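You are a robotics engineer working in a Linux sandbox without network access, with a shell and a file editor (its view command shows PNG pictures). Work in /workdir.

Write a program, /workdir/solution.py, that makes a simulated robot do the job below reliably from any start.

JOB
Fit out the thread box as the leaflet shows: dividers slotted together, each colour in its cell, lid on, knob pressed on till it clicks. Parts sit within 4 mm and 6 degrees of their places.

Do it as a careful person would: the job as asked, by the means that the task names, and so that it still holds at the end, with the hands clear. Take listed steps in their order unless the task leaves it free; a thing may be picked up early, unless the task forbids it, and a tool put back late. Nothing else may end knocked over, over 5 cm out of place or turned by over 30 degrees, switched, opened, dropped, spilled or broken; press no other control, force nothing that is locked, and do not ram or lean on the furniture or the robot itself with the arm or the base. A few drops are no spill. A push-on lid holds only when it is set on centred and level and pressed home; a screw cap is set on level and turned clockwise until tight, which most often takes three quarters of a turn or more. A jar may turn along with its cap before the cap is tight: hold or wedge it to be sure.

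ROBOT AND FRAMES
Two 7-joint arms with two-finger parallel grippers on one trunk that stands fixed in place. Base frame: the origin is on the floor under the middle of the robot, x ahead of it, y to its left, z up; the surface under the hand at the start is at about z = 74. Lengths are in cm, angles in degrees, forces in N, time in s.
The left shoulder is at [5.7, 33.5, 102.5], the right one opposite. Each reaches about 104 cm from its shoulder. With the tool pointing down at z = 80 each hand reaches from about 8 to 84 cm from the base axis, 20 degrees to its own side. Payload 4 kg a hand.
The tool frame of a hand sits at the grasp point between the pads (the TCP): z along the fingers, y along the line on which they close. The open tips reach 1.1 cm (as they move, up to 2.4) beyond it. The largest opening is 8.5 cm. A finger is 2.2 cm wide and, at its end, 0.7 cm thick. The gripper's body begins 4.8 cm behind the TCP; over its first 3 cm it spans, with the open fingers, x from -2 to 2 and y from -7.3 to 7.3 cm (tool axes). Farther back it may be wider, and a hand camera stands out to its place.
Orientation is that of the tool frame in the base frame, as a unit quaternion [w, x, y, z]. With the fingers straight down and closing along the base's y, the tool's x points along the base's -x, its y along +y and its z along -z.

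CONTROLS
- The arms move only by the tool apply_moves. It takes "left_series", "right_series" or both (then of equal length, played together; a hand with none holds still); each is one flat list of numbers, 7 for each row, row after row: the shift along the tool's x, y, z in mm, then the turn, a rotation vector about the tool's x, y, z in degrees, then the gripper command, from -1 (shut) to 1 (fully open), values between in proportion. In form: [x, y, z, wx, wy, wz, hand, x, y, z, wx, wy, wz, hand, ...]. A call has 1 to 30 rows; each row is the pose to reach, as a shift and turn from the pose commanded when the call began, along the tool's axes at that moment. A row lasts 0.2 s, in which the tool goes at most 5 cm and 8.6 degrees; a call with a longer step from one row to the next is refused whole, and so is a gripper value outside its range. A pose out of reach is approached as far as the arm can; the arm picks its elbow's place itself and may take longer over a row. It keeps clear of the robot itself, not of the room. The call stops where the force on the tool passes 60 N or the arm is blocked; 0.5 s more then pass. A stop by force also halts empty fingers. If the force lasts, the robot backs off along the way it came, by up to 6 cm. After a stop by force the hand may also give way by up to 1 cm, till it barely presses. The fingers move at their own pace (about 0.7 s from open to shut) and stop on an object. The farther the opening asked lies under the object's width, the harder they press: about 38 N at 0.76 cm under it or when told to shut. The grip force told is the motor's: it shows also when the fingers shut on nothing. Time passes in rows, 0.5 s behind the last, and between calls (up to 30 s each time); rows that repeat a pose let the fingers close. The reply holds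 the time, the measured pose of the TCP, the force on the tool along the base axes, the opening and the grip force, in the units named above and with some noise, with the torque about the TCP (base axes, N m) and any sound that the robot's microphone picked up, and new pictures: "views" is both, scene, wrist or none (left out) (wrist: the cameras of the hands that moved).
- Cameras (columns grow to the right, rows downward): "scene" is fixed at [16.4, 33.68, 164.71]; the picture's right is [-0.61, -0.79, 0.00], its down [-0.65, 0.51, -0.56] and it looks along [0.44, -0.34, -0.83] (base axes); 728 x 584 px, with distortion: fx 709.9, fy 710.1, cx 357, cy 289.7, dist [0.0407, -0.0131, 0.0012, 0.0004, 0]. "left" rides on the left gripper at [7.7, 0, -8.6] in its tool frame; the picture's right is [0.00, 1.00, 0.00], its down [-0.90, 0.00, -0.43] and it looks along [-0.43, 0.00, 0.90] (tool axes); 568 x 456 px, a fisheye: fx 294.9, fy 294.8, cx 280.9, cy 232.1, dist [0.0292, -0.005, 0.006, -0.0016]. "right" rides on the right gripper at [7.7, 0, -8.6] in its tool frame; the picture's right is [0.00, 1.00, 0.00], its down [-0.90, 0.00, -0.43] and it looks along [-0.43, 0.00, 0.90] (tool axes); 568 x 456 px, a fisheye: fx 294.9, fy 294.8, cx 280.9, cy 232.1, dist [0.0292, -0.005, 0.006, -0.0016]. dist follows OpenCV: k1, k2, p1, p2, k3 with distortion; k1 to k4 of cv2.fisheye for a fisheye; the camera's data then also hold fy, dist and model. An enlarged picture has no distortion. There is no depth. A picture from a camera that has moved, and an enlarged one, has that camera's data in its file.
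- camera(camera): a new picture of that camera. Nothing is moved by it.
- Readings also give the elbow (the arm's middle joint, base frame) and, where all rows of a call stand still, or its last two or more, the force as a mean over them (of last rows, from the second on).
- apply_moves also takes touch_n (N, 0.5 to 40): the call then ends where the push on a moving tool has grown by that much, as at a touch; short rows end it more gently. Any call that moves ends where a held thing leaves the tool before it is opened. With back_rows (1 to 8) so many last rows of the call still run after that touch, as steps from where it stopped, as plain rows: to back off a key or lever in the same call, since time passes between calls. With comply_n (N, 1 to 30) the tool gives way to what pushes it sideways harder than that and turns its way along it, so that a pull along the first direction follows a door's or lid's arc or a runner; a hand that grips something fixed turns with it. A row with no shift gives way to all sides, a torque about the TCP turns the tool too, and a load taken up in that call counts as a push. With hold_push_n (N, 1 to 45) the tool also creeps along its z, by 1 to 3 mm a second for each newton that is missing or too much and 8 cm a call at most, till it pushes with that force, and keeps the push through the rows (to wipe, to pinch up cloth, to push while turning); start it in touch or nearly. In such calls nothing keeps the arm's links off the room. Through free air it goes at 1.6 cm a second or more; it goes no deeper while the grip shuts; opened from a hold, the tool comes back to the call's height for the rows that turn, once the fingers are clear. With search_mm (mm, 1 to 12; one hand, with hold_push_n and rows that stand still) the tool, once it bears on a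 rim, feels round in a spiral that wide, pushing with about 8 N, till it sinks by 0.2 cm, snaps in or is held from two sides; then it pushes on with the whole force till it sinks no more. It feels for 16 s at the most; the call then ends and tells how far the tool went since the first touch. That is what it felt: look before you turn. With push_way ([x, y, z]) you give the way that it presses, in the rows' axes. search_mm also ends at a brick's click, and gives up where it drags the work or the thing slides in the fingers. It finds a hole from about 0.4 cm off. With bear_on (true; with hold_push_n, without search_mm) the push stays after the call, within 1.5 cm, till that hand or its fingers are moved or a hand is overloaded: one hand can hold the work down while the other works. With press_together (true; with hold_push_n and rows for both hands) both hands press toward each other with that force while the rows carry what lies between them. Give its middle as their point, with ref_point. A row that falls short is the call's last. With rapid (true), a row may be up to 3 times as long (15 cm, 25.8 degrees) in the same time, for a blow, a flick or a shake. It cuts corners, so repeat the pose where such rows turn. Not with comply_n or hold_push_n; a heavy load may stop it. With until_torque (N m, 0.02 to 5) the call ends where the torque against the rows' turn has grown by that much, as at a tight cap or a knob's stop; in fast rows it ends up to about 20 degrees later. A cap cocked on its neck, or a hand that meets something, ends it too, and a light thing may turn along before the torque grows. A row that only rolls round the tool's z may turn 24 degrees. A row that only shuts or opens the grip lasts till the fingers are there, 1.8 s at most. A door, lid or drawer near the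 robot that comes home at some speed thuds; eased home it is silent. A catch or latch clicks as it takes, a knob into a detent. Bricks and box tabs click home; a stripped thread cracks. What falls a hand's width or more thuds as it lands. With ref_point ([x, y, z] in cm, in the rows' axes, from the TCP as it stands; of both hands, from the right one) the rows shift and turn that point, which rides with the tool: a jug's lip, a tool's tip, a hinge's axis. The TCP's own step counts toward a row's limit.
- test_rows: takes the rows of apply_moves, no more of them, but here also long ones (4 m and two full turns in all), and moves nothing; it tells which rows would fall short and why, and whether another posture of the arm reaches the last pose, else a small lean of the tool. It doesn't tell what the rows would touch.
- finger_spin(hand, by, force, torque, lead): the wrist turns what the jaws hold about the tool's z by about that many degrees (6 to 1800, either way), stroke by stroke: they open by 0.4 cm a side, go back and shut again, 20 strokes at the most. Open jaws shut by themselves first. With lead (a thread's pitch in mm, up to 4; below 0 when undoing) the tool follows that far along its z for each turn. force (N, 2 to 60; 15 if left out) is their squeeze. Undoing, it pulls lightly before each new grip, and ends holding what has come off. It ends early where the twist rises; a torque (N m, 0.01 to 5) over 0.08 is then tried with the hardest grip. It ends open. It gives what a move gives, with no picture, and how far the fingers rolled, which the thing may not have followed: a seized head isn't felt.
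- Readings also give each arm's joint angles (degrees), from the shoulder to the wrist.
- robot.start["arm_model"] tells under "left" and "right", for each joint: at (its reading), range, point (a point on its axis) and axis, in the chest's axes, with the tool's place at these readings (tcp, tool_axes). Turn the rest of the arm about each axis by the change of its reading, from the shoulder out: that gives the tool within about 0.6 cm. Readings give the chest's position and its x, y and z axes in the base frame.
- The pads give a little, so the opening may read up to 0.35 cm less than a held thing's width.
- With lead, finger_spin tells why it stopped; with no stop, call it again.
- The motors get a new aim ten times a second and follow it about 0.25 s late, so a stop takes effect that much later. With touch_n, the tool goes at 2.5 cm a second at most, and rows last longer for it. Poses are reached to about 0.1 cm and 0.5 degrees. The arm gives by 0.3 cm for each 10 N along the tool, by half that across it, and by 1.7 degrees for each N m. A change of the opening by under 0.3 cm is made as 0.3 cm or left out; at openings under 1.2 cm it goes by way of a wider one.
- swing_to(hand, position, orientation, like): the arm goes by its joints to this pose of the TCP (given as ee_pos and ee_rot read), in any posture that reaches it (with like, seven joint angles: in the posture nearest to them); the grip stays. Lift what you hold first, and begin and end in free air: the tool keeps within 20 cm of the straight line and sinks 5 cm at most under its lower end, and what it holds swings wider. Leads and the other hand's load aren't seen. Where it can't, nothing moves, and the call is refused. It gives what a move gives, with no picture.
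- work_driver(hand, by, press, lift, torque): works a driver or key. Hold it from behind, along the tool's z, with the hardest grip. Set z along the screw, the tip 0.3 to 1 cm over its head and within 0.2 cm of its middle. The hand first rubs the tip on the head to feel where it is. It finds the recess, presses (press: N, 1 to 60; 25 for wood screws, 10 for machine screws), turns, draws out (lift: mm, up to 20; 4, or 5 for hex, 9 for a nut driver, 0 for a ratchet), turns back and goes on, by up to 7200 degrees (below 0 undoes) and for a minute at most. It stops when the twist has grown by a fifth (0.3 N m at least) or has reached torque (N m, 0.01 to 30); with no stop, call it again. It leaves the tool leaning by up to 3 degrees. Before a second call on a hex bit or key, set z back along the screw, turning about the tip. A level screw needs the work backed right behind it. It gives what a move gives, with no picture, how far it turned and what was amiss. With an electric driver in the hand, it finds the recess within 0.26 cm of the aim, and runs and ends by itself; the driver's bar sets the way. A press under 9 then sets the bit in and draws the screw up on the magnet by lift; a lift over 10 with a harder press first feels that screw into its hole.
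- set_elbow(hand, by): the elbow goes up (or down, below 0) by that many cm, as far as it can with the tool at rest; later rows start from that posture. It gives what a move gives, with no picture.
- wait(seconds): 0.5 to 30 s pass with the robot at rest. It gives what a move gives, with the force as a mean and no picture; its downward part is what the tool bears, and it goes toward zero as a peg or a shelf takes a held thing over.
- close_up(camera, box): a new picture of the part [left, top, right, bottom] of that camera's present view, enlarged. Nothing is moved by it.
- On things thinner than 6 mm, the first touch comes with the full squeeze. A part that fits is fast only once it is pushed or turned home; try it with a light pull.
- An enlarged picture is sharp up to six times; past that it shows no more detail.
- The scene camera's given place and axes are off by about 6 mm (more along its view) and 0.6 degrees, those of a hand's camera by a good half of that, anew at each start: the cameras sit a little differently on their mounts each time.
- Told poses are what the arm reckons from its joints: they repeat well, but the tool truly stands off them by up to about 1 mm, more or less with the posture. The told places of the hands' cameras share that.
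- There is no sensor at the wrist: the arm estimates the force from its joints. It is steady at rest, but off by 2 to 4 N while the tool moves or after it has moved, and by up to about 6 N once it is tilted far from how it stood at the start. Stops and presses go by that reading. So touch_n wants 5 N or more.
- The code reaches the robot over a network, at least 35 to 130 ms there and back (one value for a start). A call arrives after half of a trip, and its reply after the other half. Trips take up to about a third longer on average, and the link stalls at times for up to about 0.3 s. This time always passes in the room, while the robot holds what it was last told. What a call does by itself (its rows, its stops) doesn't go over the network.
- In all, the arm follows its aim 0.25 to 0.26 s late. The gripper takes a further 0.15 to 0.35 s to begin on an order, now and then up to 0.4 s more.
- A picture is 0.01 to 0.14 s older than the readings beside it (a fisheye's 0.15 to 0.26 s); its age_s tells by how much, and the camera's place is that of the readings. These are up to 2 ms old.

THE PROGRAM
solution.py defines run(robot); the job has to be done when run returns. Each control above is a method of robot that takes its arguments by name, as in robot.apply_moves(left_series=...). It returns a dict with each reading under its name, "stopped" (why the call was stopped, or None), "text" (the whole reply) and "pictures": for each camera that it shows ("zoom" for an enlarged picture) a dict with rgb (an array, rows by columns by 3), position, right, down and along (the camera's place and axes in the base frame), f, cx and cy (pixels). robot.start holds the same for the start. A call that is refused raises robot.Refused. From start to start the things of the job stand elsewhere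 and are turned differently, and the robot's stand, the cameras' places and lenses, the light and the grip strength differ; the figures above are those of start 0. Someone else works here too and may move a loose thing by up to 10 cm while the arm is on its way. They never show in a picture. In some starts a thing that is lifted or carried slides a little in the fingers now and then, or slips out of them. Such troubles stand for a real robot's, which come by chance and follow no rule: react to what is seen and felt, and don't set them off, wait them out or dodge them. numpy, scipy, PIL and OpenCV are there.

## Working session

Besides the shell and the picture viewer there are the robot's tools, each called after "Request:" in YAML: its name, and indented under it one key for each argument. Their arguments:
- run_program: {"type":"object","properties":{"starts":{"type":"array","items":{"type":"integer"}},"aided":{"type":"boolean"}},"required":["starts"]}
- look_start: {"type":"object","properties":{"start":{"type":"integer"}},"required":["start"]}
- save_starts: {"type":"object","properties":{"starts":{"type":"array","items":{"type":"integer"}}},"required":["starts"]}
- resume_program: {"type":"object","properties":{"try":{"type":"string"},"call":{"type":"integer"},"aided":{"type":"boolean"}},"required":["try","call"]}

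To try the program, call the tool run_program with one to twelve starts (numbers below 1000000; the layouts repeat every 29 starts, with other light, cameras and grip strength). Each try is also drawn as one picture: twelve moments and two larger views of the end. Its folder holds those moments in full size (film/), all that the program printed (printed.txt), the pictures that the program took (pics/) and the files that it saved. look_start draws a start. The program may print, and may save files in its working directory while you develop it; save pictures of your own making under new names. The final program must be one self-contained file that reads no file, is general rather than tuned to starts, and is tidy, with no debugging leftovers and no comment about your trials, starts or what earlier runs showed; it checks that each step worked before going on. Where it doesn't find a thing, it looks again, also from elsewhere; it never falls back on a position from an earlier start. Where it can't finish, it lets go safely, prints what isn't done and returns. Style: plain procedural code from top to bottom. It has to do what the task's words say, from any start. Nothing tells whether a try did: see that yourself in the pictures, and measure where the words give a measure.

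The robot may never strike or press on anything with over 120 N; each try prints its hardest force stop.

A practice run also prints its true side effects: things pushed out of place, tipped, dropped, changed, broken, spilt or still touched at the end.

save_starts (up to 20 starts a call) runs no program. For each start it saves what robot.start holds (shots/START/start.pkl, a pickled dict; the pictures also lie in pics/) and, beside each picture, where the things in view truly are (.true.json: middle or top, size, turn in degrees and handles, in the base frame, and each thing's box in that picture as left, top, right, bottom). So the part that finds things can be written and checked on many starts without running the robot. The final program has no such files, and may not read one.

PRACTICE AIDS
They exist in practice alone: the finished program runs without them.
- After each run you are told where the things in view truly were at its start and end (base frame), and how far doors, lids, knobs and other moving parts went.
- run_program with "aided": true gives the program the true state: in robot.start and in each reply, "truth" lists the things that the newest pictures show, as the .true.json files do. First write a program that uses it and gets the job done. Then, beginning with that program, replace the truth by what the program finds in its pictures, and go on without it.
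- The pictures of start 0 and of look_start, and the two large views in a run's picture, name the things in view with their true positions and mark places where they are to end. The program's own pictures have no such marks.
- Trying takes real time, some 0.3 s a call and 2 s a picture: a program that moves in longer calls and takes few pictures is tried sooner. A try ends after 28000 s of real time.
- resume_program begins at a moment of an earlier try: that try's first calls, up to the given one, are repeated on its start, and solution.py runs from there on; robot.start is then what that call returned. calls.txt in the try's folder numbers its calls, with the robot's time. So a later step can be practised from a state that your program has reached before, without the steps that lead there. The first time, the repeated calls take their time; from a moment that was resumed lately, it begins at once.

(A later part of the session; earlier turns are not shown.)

```bash
cd /workdir && cat src/d_vision.py src/e_find.py
```

```text
# ---------------------------------------------------------------- pictures

def edge_field(rgb):
    """Per pixel, a complex number: twice the direction across the edge there, and how clear that is (0 to 1)."""
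    logs = np.log(cv2.GaussianBlur(rgb, (0, 0), 0.8) + 15)
    slope = ((cv2.Sobel(logs, -1, 1, 0) + 1j * cv2.Sobel(logs, -1, 0, 1)) ** 2).sum(-1) / 64
    return slope / (abs(slope) + cv2.GaussianBlur(abs(slope), (0, 0), 2.5) + 0.035 ** 2)


def lens_of(data):
    return dict(focal=np.array([data["f"], data.get("fy", data["f"])]), middle=np.array([data["cx"], data["cy"]]),
                bend=data.get("dist"), size=np.array(data["rgb"].shape[1::-1]))


def picture_from(data, hand):
    """A hand camera's picture, with the camera's pose and what the hands hid when it was taken."""
    rgb = data["rgb"].astype(np.float32)
    told = frame(carry(tool(hand), LENS[:3, 3]), np.stack([data["right"], data["down"], data["along"]], 1))
    hands = placed(finger_solids(gap(hand)), tool(hand)) + placed(hand_solids(gap(OTHER[hand])), tool(OTHER[hand]))
    return dict(lens_of(data), hand=hand, told=told, camera=told @ state["mount"][hand], hands=hands, rgb=rgb, field=edge_field(rgb))


def eye_of(picture):
    return picture["camera"][:3, 3]


def project(picture, points):
    points = carry(inverse(picture["camera"]), points)
    off = np.linalg.norm(points[..., :2], axis=-1, keepdims=True) + 1e-9
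    angle = np.minimum(np.arctan2(off, points[..., 2:]), 1.3)
    bent = np.tan(angle) if picture["bend"] is None else angle * np.polyval([*picture["bend"][::-1], 1], angle ** 2)
    return points[..., :2] * bent / off * picture["focal"] + picture["middle"]


def sample(image, pixels):
    spots = pixels.astype(np.float32).reshape(len(pixels), -1, 2)
    values = cv2.remap(image, spots, None, cv2.INTER_LINEAR, borderMode=cv2.BORDER_REPLICATE)
    return values.reshape(pixels.shape[:-1] + image.shape[2:])


def in_view(picture, points):
    pixels = project(picture, points)
    ahead = unit(points - eye_of(picture)) @ picture["camera"][:3, 2] > 0.52
    return ahead & (pixels > 4).all(-1) & (pixels < picture["size"] - 5).all(-1)


def seen(picture, points, solids=()):
    """Which points the picture shows, given the hands in front of it and these solids."""
    shown = in_view(picture, points)
    for blockers, margin in ((picture["hands"], 0.2), (solids, -0.04)):
        if len(blockers) and shown.any():
            shown[shown] = ~hidden(blockers, eye_of(picture), points[shown], margin)
    return shown


def seen_edges(picture, thing, others):
    edges = edges_of(thing, eye_of(picture))
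    near = [other for other in others if other is not thing and np.linalg.norm(place(other) - place(thing)) < 22]
    return edges[seen(picture, edges[:, :3], solids_of([thing] + near))]


def across(picture, edges):
    """Pixel places of edge samples, and the unit normals of the edges there."""
    pixels = project(picture, edges[..., :3])
    along = unit(project(picture, edges[..., :3] + 0.02 * edges[..., 3:]) - pixels)
    return pixels, np.stack([-along[..., 1], along[..., 0]], -1)


def agreement(picture, pixels, normals):
    """How clearly the picture shows edges with these normals at these pixels (-1 to 1)."""
    column, row = np.moveaxis(np.clip(np.rint(pixels), 0, picture["size"] - 1).astype(int), -1, 0)
    return (picture["field"][row, column] * (normals[..., 0] - 1j * normals[..., 1]) ** 2).real


def best_shift(picture, pixels, normals, reach):
    """The shift of all these edge samples together, by up to reach pixels, that suits the picture best."""
    steps = np.arange(-round(reach), round(reach) + 1)
    shifts = grid(steps, steps)
    merit = agreement(picture, pixels + shifts[:, None], normals).mean(1)
    return shifts[np.argmax(merit * (1 - 0.15 * (shifts ** 2).sum(1) / (reach + 1) ** 2))]


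def nearest_edges(picture, pixels, normals, reach):
    """For each sample: the offset along its normal to the likeliest edge, and how clear that edge is (0 to 1)."""
    offsets = np.arange(-reach - 1.5, reach + 1.6, 0.5)
    spots = pixels[:, None] + offsets[:, None] * normals[:, None]
    along = np.stack([normals[:, 1], -normals[:, 0]], -1)[:, None]
    colours = sum(sample(picture["rgb"], spots + k * along) for k in (-1.5, -0.5, 0.5, 1.5)) / 4
    slope = np.linalg.norm(colours[:, 3:] + colours[:, 2:-1] - colours[:, 1:-2] - colours[:, :-3], axis=-1) / 2
    offsets = offsets[:-3] + 0.75
    contrast = slope / (colours.mean((1, 2))[:, None] + 40)
    peak = (slope[:, 1:-1] >= slope[:, :-2]) & (slope[:, 1:-1] > slope[:, 2:])
    merit = peak * np.sqrt(contrast[:, 1:-1]) * np.exp(-(offsets[1:-1] / reach) ** 2)
    rows, best = np.arange(len(pixels)), merit.argmax(1) + 1
    before, at, after = slope[rows, best - 1], slope[rows, best], slope[rows, best + 1]
    fine = np.clip(0.25 * (after - before) / (2 * at - before - after + 1e-6), -0.25, 0.25)
    clear = contrast[rows, best] ** 2
    return offsets[best] + fine, peak.any(1) * clear / (clear + 0.06 ** 2)


# ---------------------------------------------------------------- fitting things to pictures
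# A thing is a dict: its kind, its pose, and how far that pose may be off ("play": three shifts and
# three turns, along the base's axes or along the thing's "axes").

def place(thing):
    return thing["pose"][:3, 3]


def edge_equations(picture, thing, others, search):
    """Edge points of a thing, how each moves across its edge per cm (pixels), its offset (pixels) and its weight."""
    edges = seen_edges(picture, thing, others)
    if len(edges) < 12:
        return None
    points, (pixels, normals) = edges[:, :3], across(picture, edges)
    scale = picture["focal"][0] / np.linalg.norm(points.mean(0) - eye_of(picture))
    shift = best_shift(picture, pixels, normals, search * scale) if search else np.zeros(2)
    offsets, weights = nearest_edges(picture, pixels + shift, normals, round(np.clip(0.14 * scale, 2, 4)))
    weights *= 0.2 + np.clip(agreement(picture, pixels + shift + offsets[:, None] * normals, normals), 0, 1)
    slopes = np.stack([((project(picture, points + 0.01 * axis) - pixels) * normals).sum(1) / 0.01 for axis in (X, Y, Z)], 1)
    return points, slopes, offsets + normals @ shift, weights


def levers(points, slopes, origin, axes):
    return np.hstack([slopes @ axes, np.radians(np.cross(points - origin, slopes)) @ axes])


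def fit(things, pictures, others=(), searches=(0.5, 0, 0), free=()):
    """Adjust the things' poses, and the cameras of the hands named as free, till edges and pictures agree."""
    first, cameras = [thing["pose"] for thing in things], [picture["camera"] for picture in pictures]
    play = np.concatenate([thing["play"] for thing in things] + [MOUNT_PLAY * (1 if hand in free else 1e-5) for hand in SIDE])
    total, column = np.zeros((len(things) + 2, 6)), dict(zip(SIDE, (-2, -1)))
    for search in searches:
        rows, offsets, weights = [], [], []
        for picture, (i, thing) in itertools.product(pictures, enumerate(things)):
            found = edge_equations(picture, thing, [*things, *others], search)
            if found:
                camera, row = picture["camera"], np.zeros((len(found[0]), *total.shape))
                row[:, i] = levers(*found[:2], place(thing), thing.get("axes", np.eye(3)))
                row[:, column[picture["hand"]]] = -levers(*found[:2], camera[:3, 3], camera[:3, :3])
                rows.append(row.reshape(len(row), -1) * play)
                offsets.append(found[2])
                weights.append(found[3])
        if not rows:
            return
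        rows, offsets, weights = np.vstack(rows), np.concatenate(offsets), np.concatenate(weights)
        step = np.zeros(len(play))
        for width in (8, 3, 1.5, 1) if search else (1.5, 1, 0.7):
            weighed = rows.T * (0.5 * weights / (1 + ((offsets - rows @ step) / width) ** 2))
            step = np.linalg.solve(weighed @ rows + np.eye(len(play)), weighed @ offsets - total.ravel() / play)
        total += (step * play).reshape(-1, 6)
        for thing, pose, change in zip(things, first, total):
            axes = thing.get("axes", np.eye(3))
            thing["pose"] = frame(pose[:3, 3] + axes @ change[:3], turn(axes @ change[3:]) @ pose[:3, :3])
        for picture, camera in zip(pictures, cameras):
            picture["camera"] = nudged(camera, total[column[picture["hand"]]])


def evidence(thing, pictures, others=()):
    """How well the pictures show the thing's edges where they should be: about 0 for nothing, 0.5 for a clear sight."""
    marks = [agreement(picture, *across(picture, seen_edges(picture, thing, others))) for picture in pictures]
    marks = np.concatenate(marks)
    return marks.sum() / (len(marks) + 20)


def best_fit(thing, pictures, others, searches, free=()):
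    """A fitted copy of the thing; a divider is also tried shifted along its length, where little else would draw it."""
    trials = [dict(thing, pose=thing["pose"] @ frame(along * X)) for along in (0, -1.3, 1.3, -2.6, 2.6)]
    trials = trials if thing["kind"] == "divider" else trials[:1]
    for trial in trials:
        fit([trial], pictures, others, searches, free)
    return max(trials, key=lambda trial: evidence(trial, pictures, others) + 0.02 * (trial is trials[0]))


def plane_field(pictures, low, high, z, step):
    """The edges that the pictures agree on in a level plane, as in edge_field; rows run along y, columns along x."""
    xs, ys = (np.arange(a + 1.5 * step, b, 4 * step) for a, b in zip(low, high))
    points = grid(ys, xs, [z])[:, [1, 0, 2]]
    total, count = 0, 0.6
    for picture in pictures:
        steep = np.clip(unit(eye_of(picture) - points)[:, 2] - 0.5, 0, 0.4) / 0.4
        layers = np.column_stack([project(picture, points), steep * seen(picture, points)])
        layers = cv2.resize(layers.reshape(len(ys), len(xs), 3).astype(np.float32), None, fx=4, fy=4)
        total = total + layers[..., 2] * edge_field(sample(picture["rgb"], layers[..., :2]))
        count = count + layers[..., 2]
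    return total / count


def scan(pictures, low, high, z, outline, yaws, step=0.15, blur=1.0):
    """Where a flat outline shows in a level plane: a list of (x, y, yaw), the best first."""
    field = plane_field(pictures, low, high, z, step)
    layers = [cv2.GaussianBlur(part.astype(np.float32), (0, 0), blur) for part in (field.real, field.imag)]
    half = int(np.linalg.norm(outline[:, :2], axis=1).max() / step) + 2
    merits = []
    for yaw in yaws:
        R = turn(Z * yaw)
        (column, row, _), along = np.rint(R @ outline[:, :3].T / step).astype(int) + half, R @ outline[:, 3:].T
        kernel = np.zeros((2 * half + 1,) * 2, np.complex64)
        np.add.at(kernel, (row, column), -(along[0] + 1j * along[1]) ** 2 / len(outline))
        merits.append(sum(cv2.filter2D(layer, -1, np.ascontiguousarray(part), borderType=cv2.BORDER_CONSTANT)
                          for layer, part in zip(layers, (kernel.real, kernel.imag))))
    merit, which = np.max(merits, 0), np.argmax(merits, 0)
    rows, columns = np.nonzero((merit == cv2.dilate(merit, np.ones((round(2 / step),) * 2))) & (merit > 0.07))
    peaks = sorted(zip(-merit[rows, columns], rows, columns))
    return [(low[0] + column * step, low[1] + row * step, yaws[which[row, column]]) for _, row, column in peaks]


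# ---------------------------------------------------------------- telling things by their colour
# A tint is (log red/green, log blue/green, log brightness), taken relative to the wood of the box's floor.

THREAD = {"red": (0.89, 0.17, -0.6), "orange": (0.45, -0.51, -0.3), "yellow": (0.05, -0.92, -0.2),
          "green": (-0.88, -0.31, -0.6), "blue": (-0.71, 0.84, -0.5), "purple": (0.32, 1.07, -0.5),
          "pink": (0.35, 0.5, 0.0), "white": (-0.12, 0.21, 0.2), "black": (-0.16, 0.34, -1.1)}
TINT = {"box": (0.2, -0.3), "lid": (-0.4, 0.46), "knob": (0.22, -0.22), "divider": (-0.1, 0.2)}


def tints(picture, points):
    logs = np.log(sample(picture["rgb"], project(picture, points)) + 4)
    return logs @ [[1, 0, 1 / 3], [-1, -1, 1 / 3], [0, 1, 1 / 3]] - state["wood"][picture["hand"]]


def patch_tint(picture, thing, points, normals, others):
    """The tint of a patch of the thing's surface, as far as it faces the camera; NaN where it doesn't show."""
    points, normals = carry(thing["pose"], points), normals @ thing["pose"][:3, :3].T
    facing = np.sum(unit(eye_of(picture) - points) * normals, 1)
    points = points[(facing > 0.35) & (facing + normals[:, 2] > 0.4 + 0.9 * (normals[:, 2].max() > 0.5))]
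    if len(points):
        points = points[seen(picture, points, solids_of([thing] + [other for other in others if other is not thing]))]
    return np.median(tints(picture, points), 0) if len(points) > 2 else np.full(3, np.nan)


def round_patch(ends, sides):
    """Points and normals on a round thing: rings on its ends as (radius, z), and bands round it as (radius, z)."""
    rings = [(circle(radius, z, 16), Z * np.sign(z)) for radius, z in ends] + [(circle(radius, z, 24), None) for radius, z in sides]
    normals = [np.cross(ring[:, 3:], Z) if normal is None else np.tile(normal, (len(ring), 1)) for ring, normal in rings]
    return np.vstack([ring[:, :3] for ring, _ in rings]), np.vstack(normals)


def tint_of(thing, pictures, others):
    """A thing's tint over all pictures; a reel's brightness is counted against its own wooden rim."""
    if thing["kind"] == "reel":
        patches = [round_patch([(0.8, 2.9), (0.8, -2.9)], [(1.6, z) for z in (-1.5, -0.5, 0.5, 1.5)]),
                   round_patch([(1.58, 2.9), (1.58, -2.9)], [(1.75, 2.73), (1.75, -2.73)])]
    elif thing["kind"] == "knob":
        patches = [round_patch([(0.8, 1.03), (0.95, -0.12), (0.45, -1.1)], [(1.14, 0.3), (1.14, 0.6)])]
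    elif thing["kind"] == "divider":
        faces = grid([-7, -6, -5, -4, -1, 0, 1, 4, 5, 6, 7], [0.2, -0.2], [-0.3, 0.3])
        patches = [(faces, np.sign(faces * Y))]
    else:
        band = oblong(7.9, 7.9, 4.5) if thing["kind"] == "box" else oblong(8.3, 8.3, 6.45)
        patches = [(band[:, :3], np.cross(Z, band[:, 3:]) if thing["kind"] == "box" else np.tile(Z, (len(band), 1)))]
    found = np.array([[patch_tint(picture, thing, *patch, others) for patch in patches] for picture in pictures])
    found = found[:, 0] - found[:, -1] * [0, 0, 1]
    found = found[np.isfinite(found).all(1)]
    return np.median(found, 0) if len(found) else np.full(3, 9.0)


def tint_misfit(name, tint):
    if name in THREAD:
        return np.linalg.norm((tint - THREAD[name]) * [1, 1, 0.35])
    return (3.5 if "divider" in name else 2) * np.linalg.norm(tint[:2] - TINT[kind_of(name)])


def learn_wood(pictures):
    """Take the box's floor as the reference for each camera's colours."""
    box = state["things"]["box"]
    floor = grid(range(-6, 7, 2), range(-6, 7, 2), [2])
    for hand in SIDE:
        found = np.array([patch_tint(picture, box, floor, np.tile(Z, (len(floor), 1)), []) for picture in pictures if picture["hand"] == hand])
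        if np.isfinite(found).any():
            state["wood"][hand] = state["wood"][hand] + np.nanmedian(found, 0)


def label_marks(pictures, box):
    """For each good view of the box's front: how clearly a dark blue plate ends on both sides where the label would."""
    marks = []
    for picture in pictures:
        patches = [grid(side * np.array(xs), [-9.5], [0.7, 1, 1.3]) for side in (1, -1) for xs in ((2.5, 2.8, 3.1), (3.9, 4.2, 4.5))]
        normals = np.tile(-Y, (9, 1))
        found = np.array([patch_tint(picture, box, patch, normals, state["things"].values()) for patch in patches])
        if np.isfinite(found).all():
            marks.append(((found[0::2] - found[1::2]) @ [-1, 1, -0.5]).min())
    return marks


def map_ground(pictures):
    """The height of the ground on a centimetre grid: the green table, or else a board. The wall is where the green ends."""
    xs, ys = (np.arange(a, b) for a, b in zip(*AREA))
    points, votes = grid(xs, ys, [TABLE + BOARD / 2]), 0
    for picture in pictures:
        shown = seen(picture, points, solids_of(state["things"].values()))
        votes = votes + shown * np.where(tints(picture, points)[:, 0] < -0.25, 1, -0.7)
    covered = (votes <= 0).reshape(len(xs), len(ys)).astype(np.uint8)
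    boards = cv2.dilate(cv2.erode(covered, np.ones((7, 7))), np.ones((9, 9)))      # smaller patches are loose things
    state["ground"] = TABLE + BOARD * boards
    state["wall"] = min(ys[np.argmax(covered[6:36].mean(0) < 0.5)] - 0.5, NEAREST_WALL)


def ground_at(points):
    row, column = np.clip(np.rint(points[:, :2] - AREA[0]), 0, np.array(state["ground"].shape) - 1).astype(int).T
    return state["ground"][row, column]


# ---------------------------------------------------------------- finding things

RESTING = np.array([0.5, 0.5, 0.02, 0.1, 0.1, 3])        # play of a thing that rests on a known floor
UPRIGHT = np.array([0.8, 0.8, 0.5, 1.6, 1.6, 3])         # of one that stands at some height
LOOSE = np.array([0.8, 0.8, 0.5, 8, 8, 8])               # of one that may lie anyhow
AREA = (28, -68), (92, 62)
FARTHEST = 86                                            # no hand gets at things beyond this x
GROUNDS = [TABLE, TABLE + BOARD]
TOPS = {"box": (2, 5.6, 7.8), "lid": (6.35,)}            # what things may rest on: the box's floor, walls and reels; the lid's window
DIVIDERS = ["first lower divider", "second lower divider", "first upper divider", "second upper divider"]
NAMES = ["box", "lid", *THREAD, *DIVIDERS, "knob"]
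CLEAR = {"box": 0.24, "lid": 0.3, "reel": 0.24, "divider": 0.22, "knob": 0.18}     # least evidence for a thing
RESTS = {"box": {0: 0}, "lid": {}, "reel": {0: 2.9, 90: 1.75, 180: 2.9},          # tilt at rest: height over the floor
         "knob": {0: 1.1, 60: 1.1, 90: 1.2, 180: 1.05}, "divider": {0: 1.8, 180: 1.8}}


def kind_of(name):
    return "reel" if name in THREAD else name.split()[-1]


def tipped(yaw, tilt):
    return turn(Z * yaw) @ turn(Y * tilt)


def tilt_of(thing):
    return angle_between(thing["pose"][:3, 2], Z)


def heights(thing):
    return carry(thing["pose"], SHAPES[thing["kind"]]["edges"][:, :3])[:, 2]


def stands(thing):
    tilt = tilt_of(thing)
    return tilt < 8 or (tilt > 172 and thing["kind"] != "knob")


def upward(thing):
    """The way by which fingers come to a thing: from straight above, or along a flat thing's axis that is nearest to that."""
    axes = thing["pose"][:3, :3]
    column = abs(axes[2]).argmax()
    return Z if thing["kind"] in ("reel", "knob") else axes[:, column] * np.sign(axes[2, column])


def lies_flat(thing):
    return thing["kind"] == "divider" and abs(thing["pose"][2, 1]) > abs(thing["pose"][2, 2])


def ready(thing):
    """Whether a thing lies so that one grip can bring it to its place."""
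    return stands(thing) if thing["kind"] in ("reel", "knob") else not lies_flat(thing)


def base_name():
    """What shows where the box is: the box itself, or its lid once that covers it."""
    return "lid" if "lid" in state["done"] else "box"


def floors_at(point, margin=0.0):
    """The heights at which things may rest within a margin round this point."""
    near = [thing for name, thing in state["things"].items()
            if name in (base_name(), "lid") and stands(thing) and abs(carry(inverse(thing["pose"]), point)[:2]).max() < 9.5 + margin]
    return GROUNDS + [place(thing)[2] + top for thing in near for top in TOPS[thing["kind"]]]


def tint_votes(kind, pictures, points):
    """For rows of points: near 1 where all pictures show this kind's tint on no known thing, near -1 where they show another."""
    total, count = 0, 0.5
    known = [(pose, half + 0.25, is_drum) for pose, half, is_drum in solids_of(state["things"].values())]
    for picture in pictures:
        tint, shown = tints(picture, points), in_view(picture, points)
        like = shown & (np.linalg.norm(tint[..., :2] - TINT[kind], axis=-1) < 0.15)
        shown[like] = seen(picture, points[like], known)
        total, count = total + shown * (2 * like - 1), count + shown
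    return total / count


def card_poses(pictures, low, high, step=0.6):
    """Rough poses of a divider that lies or leans anyhow: where a plate of its size, and no larger, looks like card."""
    xs, ys = (np.arange(a - 10, b + 10, step) for a, b in zip(low, high))
    votes = np.full((len(xs), len(ys), 30), -1.0)
    for level in range(14):
        votes[..., 8 + level] = tint_votes("divider", pictures, grid(xs, ys, [TABLE + step * level]).reshape(len(xs), -1, 3))
    middles, poses = np.argwhere(votes[16:-16, 16:-16] > 0) + (16, 16, 0), []
    plate = grid(np.linspace(-7, 7, 8), [0], (-1.2, 0, 1.2))
    ring = np.vstack([grid(np.linspace(-6, 6, 5), [0], (-2.8, 2.8)), grid((-8.8, 8.8), [0], (-1, 0, 1))])
    turns = [tipped(yaw, slope) @ turn(X * roll) for yaw, slope, roll in grid(range(0, 180, 8), (-16, 0, 16), range(-60, 91, 30))]
    merits = np.zeros((len(turns), len(middles)), np.float32)
    for (i, R), (spots, weight) in itertools.product(enumerate(turns), ((plate, 1), (ring, -0.7))):
        merits[i] += weight * votes[tuple((middles[:, None] + np.rint(spots @ R.T / step).astype(int)).T)].mean(0)
    for _ in range(3 if len(middles) else 0):
        near = np.linalg.norm(middles - middles[merits.max(0).argmax()], axis=1) * step < 6
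        for i in np.argsort(-merits[:, near].max(1))[:5]:
            middle = (xs[0], ys[0], TABLE - 8 * step) + step * middles[near][merits[i, near].argmax()]
            poses += [frame(middle, turns[i] @ turn(X * flip)) for flip in (0, 180)]
        merits[:, near] = -9
    return poses


def lid_poses(pictures, low, high, step=0.7):
    """Rough poses of a lid that lies askew, from how the points of its colour are spread."""
    xs, ys = (np.arange(a - 10, b + 10, step) for a, b in zip(low, high))
    levels = [grid(xs, ys, [z]).reshape(len(xs), -1, 3) for z in TABLE + np.arange(1, 17, step)]
    points = np.vstack([level[tint_votes("lid", pictures, level) > 0.3] for level in levels])
    if len(points) < 200:
        return []
    points = points[np.linalg.norm(points - np.median(points, 0), axis=1) < 16]
    axis = np.linalg.eigh(np.cov(points.T))[1][:, 0]
    axis *= np.sign(axis[2])
    lean = turn(unit(np.cross(Z, axis)) * angle_between(Z, axis))
    middle = (np.percentile(points @ lean, 3, 0) + np.percentile(points @ lean, 97, 0)) / 2
    return [frame(lean @ middle - 3.2 * axis, lean @ turn(Z * yaw)) for yaw in range(0, 90, 10)]


def guesses(kind, lying, pictures, low, high, floor):
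    """Rough poses in which a thing of this kind may stand, or lie, on a floor of that height within the bounds."""
    def peaks(z, outline, yaws, number, **options):
        found = scan(pictures, low, high, floor + z, outline, yaws, **options)
        solids = bulk_of(state["things"].values()) if kind != "lid" else []
        return [peak for peak in found[:80] if not solids or distance_to(solids, np.array([[*peak[:2], floor + z - 0.3]]))[0] > 0.6][:number]

    if kind in ("box", "lid"):
        z, inner, outer = (5.6, 7.9, 8.3) if kind == "box" else (6.4, 7.6, 9)
        rim = np.vstack([oblong(inner, inner, 0, 0.3), oblong(outer, outer, 0, 0.3)])
        return [frame((x, y, floor), tipped(yaw + quarter, 0)) for x, y, yaw in peaks(z, rim, range(0, 90, 2), 2, step=0.25)
                for quarter in ((0, 90) if kind == "box" else (0,))]
    if kind == "divider":
        beyond = line((8.2, 0.2, 0), (10.5, 0.2, 0), 0.15)[:, [0, 1, 2, 4, 3, 5]]      # crosswise: the strip must end
        strip = np.vstack([oblong(7.8, 0.2, 0, 0.15), mirrored(np.vstack([beyond, line((7.8, 0, 0), (7.8, 0.2, 0), 0.04)]), X, Y)])
        return [frame((x, y, floor + 3.6), turn(Z * yaw) @ turn(X * lean)) @ frame(-1.8 * Z, turn(Y * flip))
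                for x, y, yaw in peaks(3.6, strip, np.arange(0, 180, 1.5), 14)
                for flip in (0, 180) for lean in ((-18, 18) if lying else (0,))]
    if kind == "reel" and lying:
        return [frame((x, y, floor + z), tipped(yaw, tilt))
                for x, y, yaw in peaks(2, oblong(2.7, 1.7, 0, 0.2), range(0, 180, 10), 8, step=0.2, blur=1.3)
                for z, tilt in ((1.75, 90), (3.2, 45), (3.2, 135))]
    if kind == "reel":
        end = np.vstack([circle(1.42, 0, 48), circle(1.75, 0, 24)])
        return [frame((x, y, floor + 2.9)) for x, y, _ in peaks(5.8, end, [0], 11, step=0.12)]
    attitudes = [(0, 0)] + lying * ([(0, 180)] + [(yaw, tilt) for yaw in range(0, 360, 45) for tilt in (60, 90)])
    return [frame((x, y, floor + 1.1), tipped(*attitude))
            for x, y, _ in peaks(1.4, circle(1.22, 0, 40), [0], 3 if lying else 6, step=0.12) for attitude in attitudes]


def settle(thing):
    """Where a thing nearly rests on one of the floors, put it exactly so and narrow its play."""
    tilt, axis, small = tilt_of(thing), thing["pose"][:3, 2], thing["kind"] == "knob"
    if thing["kind"] == "lid" and tilt < 4:
        thing["play"] = UPRIGHT
    for (rest, height), floor in itertools.product(RESTS[thing["kind"]].items(), floors_at(place(thing))):
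        if abs(tilt - rest) < (14 if small else 5) and (-0.9 if floor == TABLE or small else -0.3) < place(thing)[2] - height - floor < 0.3:
            upright = turn(unit(np.cross(Z, axis)) * (rest - tilt)) @ thing["pose"][:3, :3]
            thing.update(pose=frame((*place(thing)[:2], floor + height), upright), play=RESTING)
            return


def candidates(kind, lying, pictures, low, high, floors, hints):
    """Things of this kind that the pictures show besides the known ones."""
    known = list(state["things"].values())
    poses = [pose for floor in floors for pose in guesses(kind, lying, pictures, low, high, floor)]
    if lying and kind in ("divider", "lid"):
        poses += (card_poses if kind == "divider" else lid_poses)(pictures, low, high)
    searches = (2.5, 2, 1.5) * (kind == "lid") + (1, 0.5, 0.3, 0, 0) if lying else (0.6, 0.3, 0)
    for pose in poses + list(hints):
        thing = dict(kind=kind, pose=pose, play=LOOSE if lying else UPRIGHT if kind == "lid" else RESTING)
        fit([thing], pictures, known, searches)
        settle(thing)
        fit([thing], pictures, known, searches=(0,))
        thing["evidence"] = evidence(thing, pictures, known)
        doubt = 0.06 * (kind == "divider" and lying) + 0.1 * (kind == "knob" and thing["play"] is LOOSE)
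        if thing["evidence"] > CLEAR[kind] + doubt and heights(thing).min() > TABLE - 0.3:
            if kind == "knob":      # upright it shows little but its outline, which suits a tipped one too
                thing["evidence"] *= 1 + 0.2 * np.sin(np.radians(tilt_of(thing) / 2))
            yield thing


def overlap(thing, others):
    """Whether the thing's core lies in one of the others."""
    cores = {"reel": np.outer((-1.5, 0, 1.5), Z), "divider": np.outer((-6, 0, 6), X), "knob": [0.3 * Z],
             "box": [(8.1, 0, 4)], "lid": [(8.8, 0, 5.5)]}
    core = carry(thing["pose"], cores[thing["kind"]])
    return bool(others) and distance_to(bulk_of(others), core).min() < (0.4 if stands(thing) else 0.1)


def misfit(name, thing, pictures):
    """How badly a found thing suits the name, by its colour and by which way up a divider stands."""
    if "tint" not in thing:
        thing["tint"] = tint_of(thing, pictures, state["things"].values())
    wrong_way_up = "divider" in name and ready(thing) and (tilt_of(thing) < 90) != ("lower" in name)
    return tint_misfit(name, thing["tint"]) + wrong_way_up


def search(names, pictures, low, high, floors, rounds=([False], [True]), hints=()):
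    """Look for the named things that are not known yet and note those that are found; each round says whether they lie."""
    things = state["things"]
    if "ground" in state:
        low, high = np.maximum(low, (AREA[0][0], state["wall"] + 1)), np.minimum(high, (FARTHEST, AREA[1][1]))
    for kind, attitudes in itertools.product(dict.fromkeys(map(kind_of, names)), rounds):
        wanted, found = [name for name in names if name not in things and kind_of(name) == kind], []
        pool = [thing for lying in attitudes if wanted and not (lying and kind == "box")
                for thing in candidates(kind, lying, pictures, low, high, floors[:1] if kind == "box" else floors, hints)]
        for thing in sorted(pool, key=lambda thing: -thing["evidence"]):
            if not overlap(thing, found + list(things.values())) and min(misfit(name, thing, pictures) for name in wanted) < 0.5:
                found.append(thing)
        if not found:
            continue
        costs = np.array([[min(misfit(name, thing, pictures), 1) - 2 * thing["evidence"] for thing in found] for name in wanted])
        for row, column in zip(*linear_sum_assignment(costs)):
            if misfit(wanted[row], found[column], pictures) < 0.5:
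                things[wanted[row]] = found[column]
                state["first_seen"].setdefault(wanted[row], found[column]["pose"])


def calibrate(pictures):
    """Learn from the box, the lid and the reels how the cameras sit on their mounts and how they show colours."""
    things = state["things"]
    boxes = [dict(kind="box", pose=pose, play=RESTING) for pose in guesses("box", False, pictures, *AREA, TABLE)[::2]]
    if boxes:
        fit([min(boxes, key=lambda box: misfit("box", box, pictures) > 0.6)], pictures, searches=(0.9, 0.5, 0.3, 0), free=SIDE)
    search(["box"], pictures, *AREA, GROUNDS)
    if "box" not in things:
        return
    learn_wood(pictures)
    search(["lid", *THREAD], pictures, *AREA, GROUNDS)
    for name in THREAD.keys() & things.keys():
        things[name]["play"] = UPRIGHT if stands(things[name]) else LOOSE
    for _ in range(2):
        fit(list(things.values()), pictures, searches=(0.4, 0.2, 0, 0), free=SIDE)
        for thing in things.values():
            settle(thing)
    state["mount"].update({picture["hand"]: inverse(picture["told"]) @ picture["camera"] for picture in pictures})
```

```bash
cd /workdir && cat src/f_plan.py src/g_look.py
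```

```text
# ---------------------------------------------------------------- where things belong, and how to take them there

ORDER = [*DIVIDERS, *THREAD, "lid", "knob"]
WIDTH = {"divider": 0.4, "reel": 3.5, "lid": 0.5, "knob": 2.4}       # where the fingers hold it
SPINS = range(0, 360, 15)
ENTRY = 4.3                                                          # so far over its place a load is clear of the box
MEETING = (52, 3, 91)                                                # where one hand passes a divider to the other


def not_done():
    return [name for name in ORDER if name not in state["done"]]


def places_of(name):
    """The poses that count as a thing's place: in the box, seen with its label in front, or on the lid."""
    if name == "knob":
        return [state["things"]["lid"]["pose"] @ frame(7.6 * Z, turn(Z * spin)) for spin in SPINS]
    if name == "lid":
        poses = [frame(2 * Z, turn(Z * spin)) for spin in range(0, 360, 90)]
    elif name in THREAD:
        row, column = divmod(list(THREAD).index(name), 3)
        poses = [frame((5.4 * (column - 1), 5.4 * (1 - row), 4.9), tipped(spin, flip)) for spin in SPINS for flip in (0, 180)]
    else:
        side = 2.7 if "first" in name else -2.7
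        poses = [frame((0, side, 3.8), tipped(spin, 0)) if "lower" in name else frame((side, 0, 3.8), tipped(spin + 90, 180))
                 for spin in (0, 180)]
    return [state["things"]["box"]["pose"] @ pose for pose in poses]


def nearest_pose(poses, to):
    return max(poses, key=lambda pose: np.sum(pose[:3, :3] * to[:3, :3]))


def in_place(name):
    thing = state["things"][name]
    off = inverse(nearest_pose(places_of(name), thing["pose"])) @ thing["pose"]
    askew = angle_between(off[:3, 2], Z) if thing["kind"] in ("reel", "knob") else np.linalg.norm(turn_vector(off[:3, :3]))
    if name == "lid":      # its skirt can only be down if it is round the walls
        return np.linalg.norm(off[:2, 3]) < 1 and abs(off[2, 3]) < 0.34 and askew < 5 and tilt_of(thing) < 2
    return np.linalg.norm(off[:3, 3]) < 0.34 and askew < 5


def obstacles_to(thing):
    return bulk_of(other for other in state["things"].values() if other is not thing) + state["rails"]


def spare_places(thing, tilts):
    """Poses with these tilts on free parts of the table, where a thing can be set down to be gripped anew."""
    spots = grid(range(38, 60, 2), range(-44, 45, 2), [TABLE])
    level = np.all([ground_at(spots + rim) == TABLE for rim in circle(2.5, 0, 8)[:, :3]], 0)
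    merit = np.minimum(distance_to(obstacles_to(thing), spots + 2 * Z), 13) - 0.15 * np.linalg.norm(spots - place(thing), axis=1) - 99 * ~level
    poses = []
    for _ in range(3):
        spot = spots[merit.argmax()]
        merit[np.linalg.norm(spots - spot, axis=1) < 9] = -999
        poses += [frame(spot + RESTS[thing["kind"]][abs(tilt)] * Z, tipped(spin, tilt)) for spin in range(0, 360, 30) for tilt in tilts]
    return [pose for pose in poses if (ground_at(carry(pose, SHAPES[thing["kind"]]["edges"][:, :3])) == TABLE).all()] or poses


def meeting_places(name, hand):
    """Poses in the air in which this hand offers a divider's top edge to the other one."""
    return [frame(MEETING, turn(Z * yaw) @ turn(X * lean * SIDE[hand]) @ tipped(spin, 180 * ("upper" in name)))
            for yaw, lean, spin in grid((-20, 0, 20), (45, 60), (0, 180))]


def next_places(name, hand, aside):
    """Lists of poses to bring a thing to next, the best first: its place, a quarter turn nearer upright, or just into the open."""
    thing = state["things"][name]
    if name == "lid" and aside:
        return [[state["first_seen"][name] @ frame(R=turn(Z * spin)) for spin in range(0, 360, 90)]]
    if ready(thing):
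        return [spare_places(thing, [180 * (tilt_of(thing) > 90)]) if aside else places_of(name)]
    if thing["kind"] == "divider":
        return [meeting_places(name, hand)]
    if thing["kind"] == "reel":
        return [spare_places(thing, (0, 180)), spare_places(thing, (90, -90))]
    if tilt_of(thing) > 125:
        return [[shifted(pose, 0.25 * Z) for pose in spare_places(thing, (90, -90))], spare_places(thing, (180,))]
    return [spare_places(thing, (0,)), spare_places(thing, (60, -60))]


def grip_at(tips, R, width):
    return frame(tips - R[:, 2] * tip_reach(width), R)


def face_grips(pose):
    """A divider by the middle of its top edge; a hand that has to lean tips it over its bottom edge as it shuts."""
    for end, pitch, roll in itertools.product((0, 180), range(-45, 50, 5), range(-24, 25, 4)):
        foot = pose @ frame(R=tipped(end, 180 * (pose[2, 2] < 0))) @ frame(-1.8 * Z)
        leaning = foot @ frame(R=turn(X * roll))
        grip = leaning @ grip_at(3.6 * Z + 1.6 * aim(0, pitch)[:, 2], aim(0, pitch), 0.4)
        yield grip, leaning @ inverse(foot) @ pose, 2 + 0.07 * abs(roll), (roll / 10) ** 2 + (pitch / 35) ** 2


def edge_grips(pose):
    """A divider that lies flat by its long edges, near one end."""
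    for end, along, pitch, roll in itertools.product((0, 180), (-7.9, -7.4, -6.4, -5.3, 5.3, 6.4, 7.4, 7.9), (-10, 0, 10), range(-35, 36, 7)):
        level = pose @ frame(R=turn(X * -90 * np.sign(pose[2, 1])) @ turn(Z * end) @ turn(X * roll))
        grip = level @ grip_at((along, 0, -0.031 * abs(roll)), aim(0, pitch), 3.6)
        yield grip, shifted(pose, 0.25 * Z), 4.4, (pitch / 7) ** 2 + (roll / 10) ** 2 + abs(along) - 5.3 + 0.5 * (along > 0)


def lid_grips(pose):
    """By its peg, with the fingers' lowest corner on the collar."""
    for yaw, pitch in itertools.product(SPINS, range(-25, 26, 5)):
        R = aim(yaw, pitch)
        tips = (6.45 + 0.6 * np.sin(np.radians(abs(pitch)))) * Z + 0.5 * np.sign(pitch) * R[:, 0]
        yield pose @ grip_at(tips, R, 0.5), pose, 1.5, (pitch / 8) ** 2


def round_grips(thing):
    """Across the axis of a reel or the knob: from any side when it stands, else from either end."""
    pose, upright = thing["pose"], min(tilt_of(thing), 180 - tilt_of(thing)) < 8
    axis = pose[:3, 2] * (-1 if thing["kind"] == "reel" and pose[2, 2] < 0 else 1)
    if thing["kind"] == "knob":
        choices = [(along, depth, aside, 4 * (0.55 - depth) + abs(aside))
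                   for along, depth in ((0.45, 0.55), (0.45, 0.35), (0.15, 0.25)) for aside in (-0.3, 0, 0.3)]
    elif upright:
        choices = [(1.9, 0.8, 0, 0), (2.3, 0.7, 0, 0.6), (2.5, 0.5, 0, 2)]
    else:
        choices = [(along, 0.7, 0, 0) for along in (-1.4, 0, 1.4)] + [(along, 0.3, 0, 3) for along in (-2.2, 2.2)]
    yaws = SPINS if upright else heading(axis) + np.array([0, 180])
    for yaw, pitch, (along, depth, aside, cost) in itertools.product(yaws, (-45, -30, -15, 0, 15, 30, 45, 60), choices):
        R = aim(yaw, pitch)
        grip = grip_at(place(thing) + along * axis + R @ (aside, 0, depth), R, WIDTH[thing["kind"]])
        square = unit(np.cross(R[:, 1], pose[:3, 2]))
        gripped = frame(place(thing), np.stack([square, np.cross(pose[:3, 2], square), pose[:3, 2]], 1))
        for clearance, risk in ((1.5, 0), (0.7, 8)):
            yield grip, gripped, WIDTH[thing["kind"]] + clearance, cost + risk + (pitch / 35) ** 2


def end_grips(pose):
    """A lying reel by its two ends."""
    for side, pitch, depth in itertools.product((90, -90), (-30, -15, 0, 15, 30), (0.4, -0.4)):
        R = aim(heading(pose[:3, 2]) + side, pitch)
        R = turn(R[:, 0] * angle_about(R[:, 1], pose[:3, 2] * np.sign(R[:, 1] @ pose[:3, 2]), R[:, 0])) @ R
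        yield grip_at(pose[:3, 3] + depth * R[:, 2], R, 5.8), pose, 7, 6 - depth + (pitch / 35) ** 2


def hand_line(T):
    return carry(T, np.outer((0, -10, -20, -30), Z))


def reach_cost(hand, T, alone=False):
    """The arm's strain at T and a little above it; inf where it can't get, or comes near the wall or the other hand."""
    apart = np.linalg.norm(hand_line(T)[:, None] - hand_line(tool(OTHER[hand])), axis=-1).min()
    if (apart < 16 and not alone) or carry(T, hand_points(8.5))[:, 1].min() < state["wall"] + 1.5:
        return np.inf
    camera_low = max(-0.5 - T[2, 0], 0)
    return max(posture(hand, T)[1], posture(hand, shifted(T, ENTRY * Z))[1]) + 30 * camera_low ** 2


def room_cost(T, openings, obstacles, highest_ground):
    """Grows as the hand comes near the obstacles; inf where it would touch them or the ground."""
    local = np.vstack([hand_points(round(opening, 1)) for opening in openings])
    points, allowance = carry(T, local), 0.05 * np.maximum(-local[:, 2], 0)
    low = points[:, 2] < max(TABLE + 13, T[2, 3])
    points, allowance = points[low], allowance[low]
    near = [solid for solid in obstacles if np.linalg.norm(solid[0][:3, 3] - T[:3, 3]) < 15 + solid[1].max()]
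    room = (distance_to(near, points) - allowance).min() if near else 9
    floor = (points[:, 2] - np.minimum(ground_at(points), highest_ground) - allowance).min()
    return (0.6 / room) ** 2 + 0.15 / floor if room > 0.1 and floor > 0.1 else np.inf


def pose_costs(hand, thing, width):
    """A function that tells how hard a tool pose is for this hand, with the thing between fingers that open so far."""
    obstacles, known = obstacles_to(thing), {}
    highest_ground = heights(thing).min() if lies_flat(thing) else np.inf

    def cost(T, opening=width + 0.9):
        key = (np.rint(T[:3] * 20 + 0.123).astype(int).tobytes(), opening)
        if key not in known:
            known[key] = reach_cost(hand, T) if T[2, 2] < -0.4 else np.inf
            if np.isfinite(known[key]):
                known[key] += room_cost(T, (width, opening), obstacles, highest_ground)
                known[key] += sum(3 for bad in state["shunned"] if np.allclose(T, bad, atol=[0.3, 0.3, 0.3, 2]))
        return known[key]
    return cost


def best_goal(cost, hold, goals, start):
    """The cost of the easiest of the goal poses for a thing held like this by a tool now at start, and that pose."""
    ends = [goal @ inverse(hold) for goal in goals]
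    costs = [cost(end) + 0.2 * np.linalg.norm(end[:3, 0] - start[:3, 0]) for end in ends]
    return min(costs), goals[np.argmin(costs)]


def grips_of(thing):
    """Grips by the thing's width between the fingers; each is the tool's pose, the thing's once gripped, the opening and a cost."""
    kind, pose = thing["kind"], thing["pose"]
    if kind == "divider":
        return {3.55: edge_grips(pose)} if lies_flat(thing) else {WIDTH[kind]: face_grips(pose)}
    if kind == "reel" and abs(tilt_of(thing) - 90) < 30:
        return {WIDTH[kind]: round_grips(thing), 5.8: end_grips(pose)}
    return {WIDTH[kind]: lid_grips(pose) if kind == "lid" else round_grips(thing)}


def plan_carry(hand, thing, goals):
    """The easiest way for this hand to take the thing and set it down in one of the goal poses; its cost is inf if there is none."""
    best = dict(cost=np.inf)
    for width, grips in grips_of(thing).items():
        cost = pose_costs(hand, thing, width)
        grips = [(extra + cost(grip, opening), grip, pose, opening) for grip, pose, opening, extra in grips]
        for first, grip, pose, opening in sorted(grips, key=lambda option: option[0]):
            if first >= best["cost"]:
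                break
            hold = inverse(grip) @ pose
            total = first + best_goal(cost, hold, goals, grip)[0]
            if total < best["cost"]:
                best = dict(cost=total, grip=inverse(thing["pose"]) @ grip, hold=hold, width=width, opening=opening)
    return dict(best, hand=hand, thing=thing, goals=goals)


def viewpoint(hand, eye, target, alone=False):
    """The easiest tool pose with the camera at eye and the target well in its picture, or None."""
    poses = [frame(eye - R @ LENS[:3, 3], R) for R in (aim(*angles) for angles in grid(SPINS, range(-30, 46, 15)))]
    askance = [angle_between(carry(inverse(T @ LENS), target), (0, -0.1, 1)) for T in poses]
    costs = [reach_cost(hand, T, alone) + (angle / 15) ** 2 if angle < 35 else np.inf for T, angle in zip(poses, askance)]
    return poses[np.argmin(costs)] if min(costs) < 12 else None


# ---------------------------------------------------------------- getting about and looking

VIEWS = [((60, 12, 108), -80, 0), ((42, 10, 106), 0, 25), ((64, 8, 108), -20, 25),       # the left camera's place, yaw and pitch
         ((70, 32, 108), 0, 25), ((46, 38, 108), 0, 25), ((58, 32, 108), 75, 15)]
ROUND_VIEWS = [(-19, 0, 25), (-5, 18, 25), (13, 10, 25), (13, -10, 25), (-5, -18, 25)]      # a camera's places round a spot
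VIEW_SHIFTS = [(0, 0, 0), (-3, 4, -4), (3, -3, -3)]


def is_held(thing):
    return bool(state["load"]) and state["load"]["thing"] is thing


def aloft(hand, T):
    """T, shifted till the hand and its load pass over everything and keep off the wall."""
    points, load = hand_points(round(state["opening"][hand], 1)), state["load"]
    if load and load["hand"] == hand:
        points = np.vstack([points, carry(load["hold"], SHAPES[load["thing"]["kind"]]["edges"][:, :3])])
    tops = [heights(thing).max() for thing in state["things"].values() if not is_held(thing)]
    tops.append(TABLE + (7.2 if "lid" in state["things"] else 17))      # a lid that isn't known may lean on the box
    bounds = (-np.inf, state["wall"] + 1.5, max(tops) + 1.4)
    return shifted(T, np.maximum(bounds - carry(T, points).min(0), 0))


def forget(name):
    state["last_seen"][name] = place(state["things"].pop(name))


def holds(hand, width):
    return 0.45 * width < gap(hand) < width + 0.3 and state["reply"][hand + "_grasp_force"] > 3


def expect_free(stopped):
    load = state["load"]
    if load and ("left the tool" in (state["reply"].get("stopped") or "") or not holds(load["hand"], load["width"])):
        state["load"] = None
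        forget(load["name"])
        raise Setback(f"the {load['name']} slipped out of the fingers")
    if stopped:
        raise Setback(stopped)


def rise(hand):
    clear = aloft(hand, tool(hand))
    if clear[2, 3] > tool(hand)[2, 3] + 0.3:
        expect_free(move(hand, clear, step=1.5))


def travel(hand, goal):
    """Rise clear of everything and go to the pose goal, or to just above it in a posture that suits the way down."""
    rise(hand)
    high = aloft(hand, goal)
    if np.allclose(high, tool(hand), atol=[0.02, 0.02, 0.02, 0.3]) and high[2, 3] < goal[2, 3] + 0.1:
        return
    down = [shifted(high, -depth * Z) for depth in np.linspace(0, high[2, 3] - goal[2, 3], 4)]
    for _ in range(5):
        way = [aloft(hand, T) for T in way_to(hand, high, 4.0)] + [high]
        count = steer_elbow(hand, way + down)
        part = way[:min(count if count > len(way) else max(count - 2, 0), 30)]
        expect_free(part and send(hand, part))
        if count == len(way + down) and len(part) == len(way):
            return
    like = posture(hand, high)[0]
    if like is None:
        raise Setback(f"the {hand} arm can't get where it should")
    expect_free(move(hand, shifted(tool(hand), 6 * Z)))
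    expect_free(swing(hand, shifted(high, 6 * Z), like))
    expect_free(move(hand, high))


def open_wide(hand):
    rise(hand)
    if state["opening"][hand] < 8.5:
        set_opening(hand, 8.5)


def parking(hand):
    return frame((44, 31 * SIDE[hand], 102), aim(0))


def park():
    for hand in sorted(SIDE, key=lambda hand: tool(hand)[2, 3]):
        travel(hand, parking(hand))


def photo(hand, target=None, span=15):
    """A picture by the hand's camera; with a target, an enlarged one that spans so far round that."""
    lens = dict(state["lens"][hand], camera=tool(hand) @ LENS)
    if target is not None:
        half = span * lens["focal"] / np.linalg.norm(target - eye_of(lens))
        corners = np.clip(project(lens, target) + [-half, half], 0, lens["size"] - 1).astype(int)
        if np.ptp(corners, axis=0).min() > 60:
            return picture_from(call("close_up", camera=hand, box=corners.ravel().tolist())["pictures"]["zoom"], hand)
    return picture_from(call("camera", camera=hand)["pictures"][hand], hand)


def watch_box(hand):
    """Take the idle hand out of the way, to where its camera sees the box and what is held over it from the side."""
    box = place(state["things"]["box"])
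    pose = viewpoint(hand, box + (-20, 29 * SIDE[hand], 30), box + 8 * Z, alone=True)
    open_wide(hand)
    travel(hand, parking(hand) if pose is None else pose)


def look_from(eyes, target):
    """Pictures of the target from those of the eyes that the hand on its side can reach."""
    hand, pictures = near_hand(np.mean([target, *eyes], 0)), []
    watch_box(OTHER[hand])
    open_wide(hand)
    for eye in eyes:
        pose = viewpoint(hand, eye, target) if eye[0] < 82 else None
        if pose is not None:
            travel(hand, pose)
            pictures.append(photo(hand))
    return pictures


def near_hand(point):
    return "left" if point[1] > place(state["things"]["box"])[1] else "right"


def survey(shift):
    """Pictures of the whole table, by the hands that are free."""
    pictures = []
    park()
    for hand, side in SIDE.items():
        if not (state["load"] and state["load"]["hand"] == hand):
            open_wide(hand)
            for eye, yaw, pitch in VIEWS:
                R = aim(side * yaw, pitch)
                travel(hand, frame(np.add(eye, shift) * (1, side, 1) - R @ LENS[:3, 3], R))
                pictures.append(photo(hand))
            travel(hand, parking(hand))
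    return pictures


def contents():
    """The things in and on the box."""
    into_box = inverse(state["things"]["box"]["pose"])
    return {name: thing for name, thing in state["things"].items()
            if name != "box" and not is_held(thing) and abs(carry(into_box, place(thing))[:2]).max() < 8}


def lid_over_box():
    things = state["things"]
    return "lid" in things and abs(carry(inverse(things["box"]["pose"]), place(things["lid"]))[:2]).max() < 18


def move_box(pose):
    """Note a new pose of the base; the box and all that it holds go along."""
    change = pose @ inverse(state["things"][base_name()]["pose"])
    for thing in [state["things"]["box"], *contents().values()]:
        thing["pose"] = change @ thing["pose"]


def refit(name, pictures, play=None, free=()):
    """Bring what is known of a thing's pose up to date; False if the pictures don't show it there."""
    thing = state["things"][name]
    others = [other for other in state["things"].values() if other is not thing]
    trial = best_fit(dict(thing, play=thing["play"] if play is None else play), pictures, others, (0.7, 0.25, 0, 0), free)
    if evidence(trial, pictures, others) < 0.8 * CLEAR[thing["kind"]]:
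        return False
    settle(trial)
    if name == base_name():
        move_box(trial["pose"])
    thing.update(trial)
    return True


def confirm(name, pictures):
    """See where a thing has ended: in its place, if the pictures bear that out about as well as any pose near it."""
    thing, others = state["things"][name], [other for key, other in state["things"].items() if key != name]
    there = dict(thing, pose=nearest_pose(places_of(name), thing["pose"]), play=RESTING / 4)
    fit([there], pictures, others, (0.2, 0, 0))
    found = refit(name, pictures, UPRIGHT)
    if evidence(there, pictures, others) < max(0.8 * CLEAR[thing["kind"]], found * evidence(thing, pictures, others) - 0.06):
        return found
    thing.update(there, play=RESTING)
    return True


def find_box_again(pictures):
    """Look for a box that has been shifted."""
    things, base = state["things"], base_name()
    state["things"] = {}
    search([base], pictures, *AREA, [TABLE + 2 * (base == "lid")])
    found, state["things"] = state["things"].get(base), things
    if not found:
        raise Setback("the box is not to be seen")
    move_box(nearest_pose([found["pose"] @ frame(R=turn(Z * spin)) for spin in range(0, 360, 90)], things[base]["pose"]))


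def first_look(pictures):
    things = state["things"]
    calibrate(pictures)
    if "box" not in things:
        raise Setback("the box is not to be seen")
    search(NAMES, pictures, *AREA, GROUNDS)
    map_ground(pictures)
    racked = [things[name]["pose"] for name in DIVIDERS if name in things and stands(things[name])]
    state["rails"] = [solid for T in racked for solid in placed([RAILS], frame(T[:3, 3], turn(Z * heading(T[:3, 0]))))]
    for pair in (DIVIDERS[:2], DIVIDERS[2:]):
        if all(name in things for name in pair):
            things.update(zip(pair, sorted((things[name] for name in pair), key=lambda thing: place(thing)[0])))


def recheck(names, pictures):
    """Forget those of these things that the pictures don't show, and take up again the steps that have come undone."""
    for name in names:
        if not (confirm if name in state["done"] else refit)(name, pictures):
            forget(name)
        if name in state["done"] and not (name in state["things"] and in_place(name)):
            state["done"].remove(name)


def look_round(spot, shift=(0, 0, 0)):
    """Pictures of the table round a spot, from all sides."""
    middle = np.append(spot[:2], TABLE + 2)
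    return look_from([np.minimum(middle + eye + shift, (80, np.inf, np.inf)) for eye in ROUND_VIEWS], middle)


def search_on(holder, names, pictures):
    """Look for things that have fallen into or onto the box or the lid."""
    middle = place(state["things"][holder])
    search(names, pictures, middle[:2] - 12, middle[:2] + 12, floors_at(middle)[len(GROUNDS):])


def take_stock(shift):
    """Survey the table: check the things that are known and look for the others, first where they were last."""
    things, pictures, base = state["things"], survey(shift), base_name()
    if "box" not in things:
        return first_look(pictures)
    if not refit(base, pictures):
        search_on("box", ["lid"], pictures)
        if base == "lid" or not lid_over_box():
            find_box_again(pictures)
    if state["load"]:
        return
    recheck([name for name in not_done() if name in things], pictures)
    if "lid" in things and not lid_over_box():
        recheck([name for name in state["done"] if name in THREAD], pictures)
    state["contents_checked"] = False
    for name, spot in state["last_seen"].items():
        near = name not in things and look_round(spot, shift)
        if near:
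            search([name], near, spot[:2] - 14, spot[:2] + 14, floors_at(spot, 14), [[False, True]])
    for name in [name for name in TOPS if name in things]:
        search_on(name, NAMES, pictures)
    search(NAMES, pictures, *AREA, GROUNDS)


def find_front():
    """Turn the box's frame so that its front is the side with the label."""
    box = state["things"]["box"]
    options = [dict(box, pose=box["pose"] @ frame(R=turn(Z * half))) for half in (0, 180)]
    pictures = []
    for aside in (0, 8, -8):
        for option in options:
            eye, label = carry(option["pose"], [(aside, -25, 24), (0, -9.5, 1)])
            pictures += look_from([eye], label) if eye[0] < 82 else []
        front, back = (max(label_marks(pictures, option), default=0.45) for option in options)
        if abs(front - back) > 0.3:
            box["pose"], state["front_known"] = options[int(back > front)]["pose"], True
            return
    raise Setback("the box's label is not to be seen")


def inspect(name):
    """Make out how a small or tumbled thing lies, from close by on several sides."""
    things = state["things"]
    pose, middle = things[name]["pose"], place(things[name])
    eyes = [middle + turn(Z * bearing) @ (8, 0, 21) for bearing in (60, 180, 300)]
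    pictures = look_from(eyes, middle) if kind_of(name) in ("reel", "knob") else look_round(middle)
    if len(pictures) > 1:
        del things[name]
        floors = [floor for floor in floors_at(middle, 3) if -0.5 < middle[2] - floor < 4]
        search([name], pictures, middle[:2] - 5, middle[:2] + 5, floors, [[True]], [pose])
    if name not in things:
        raise Setback(f"the {name} is no longer where it was")
```

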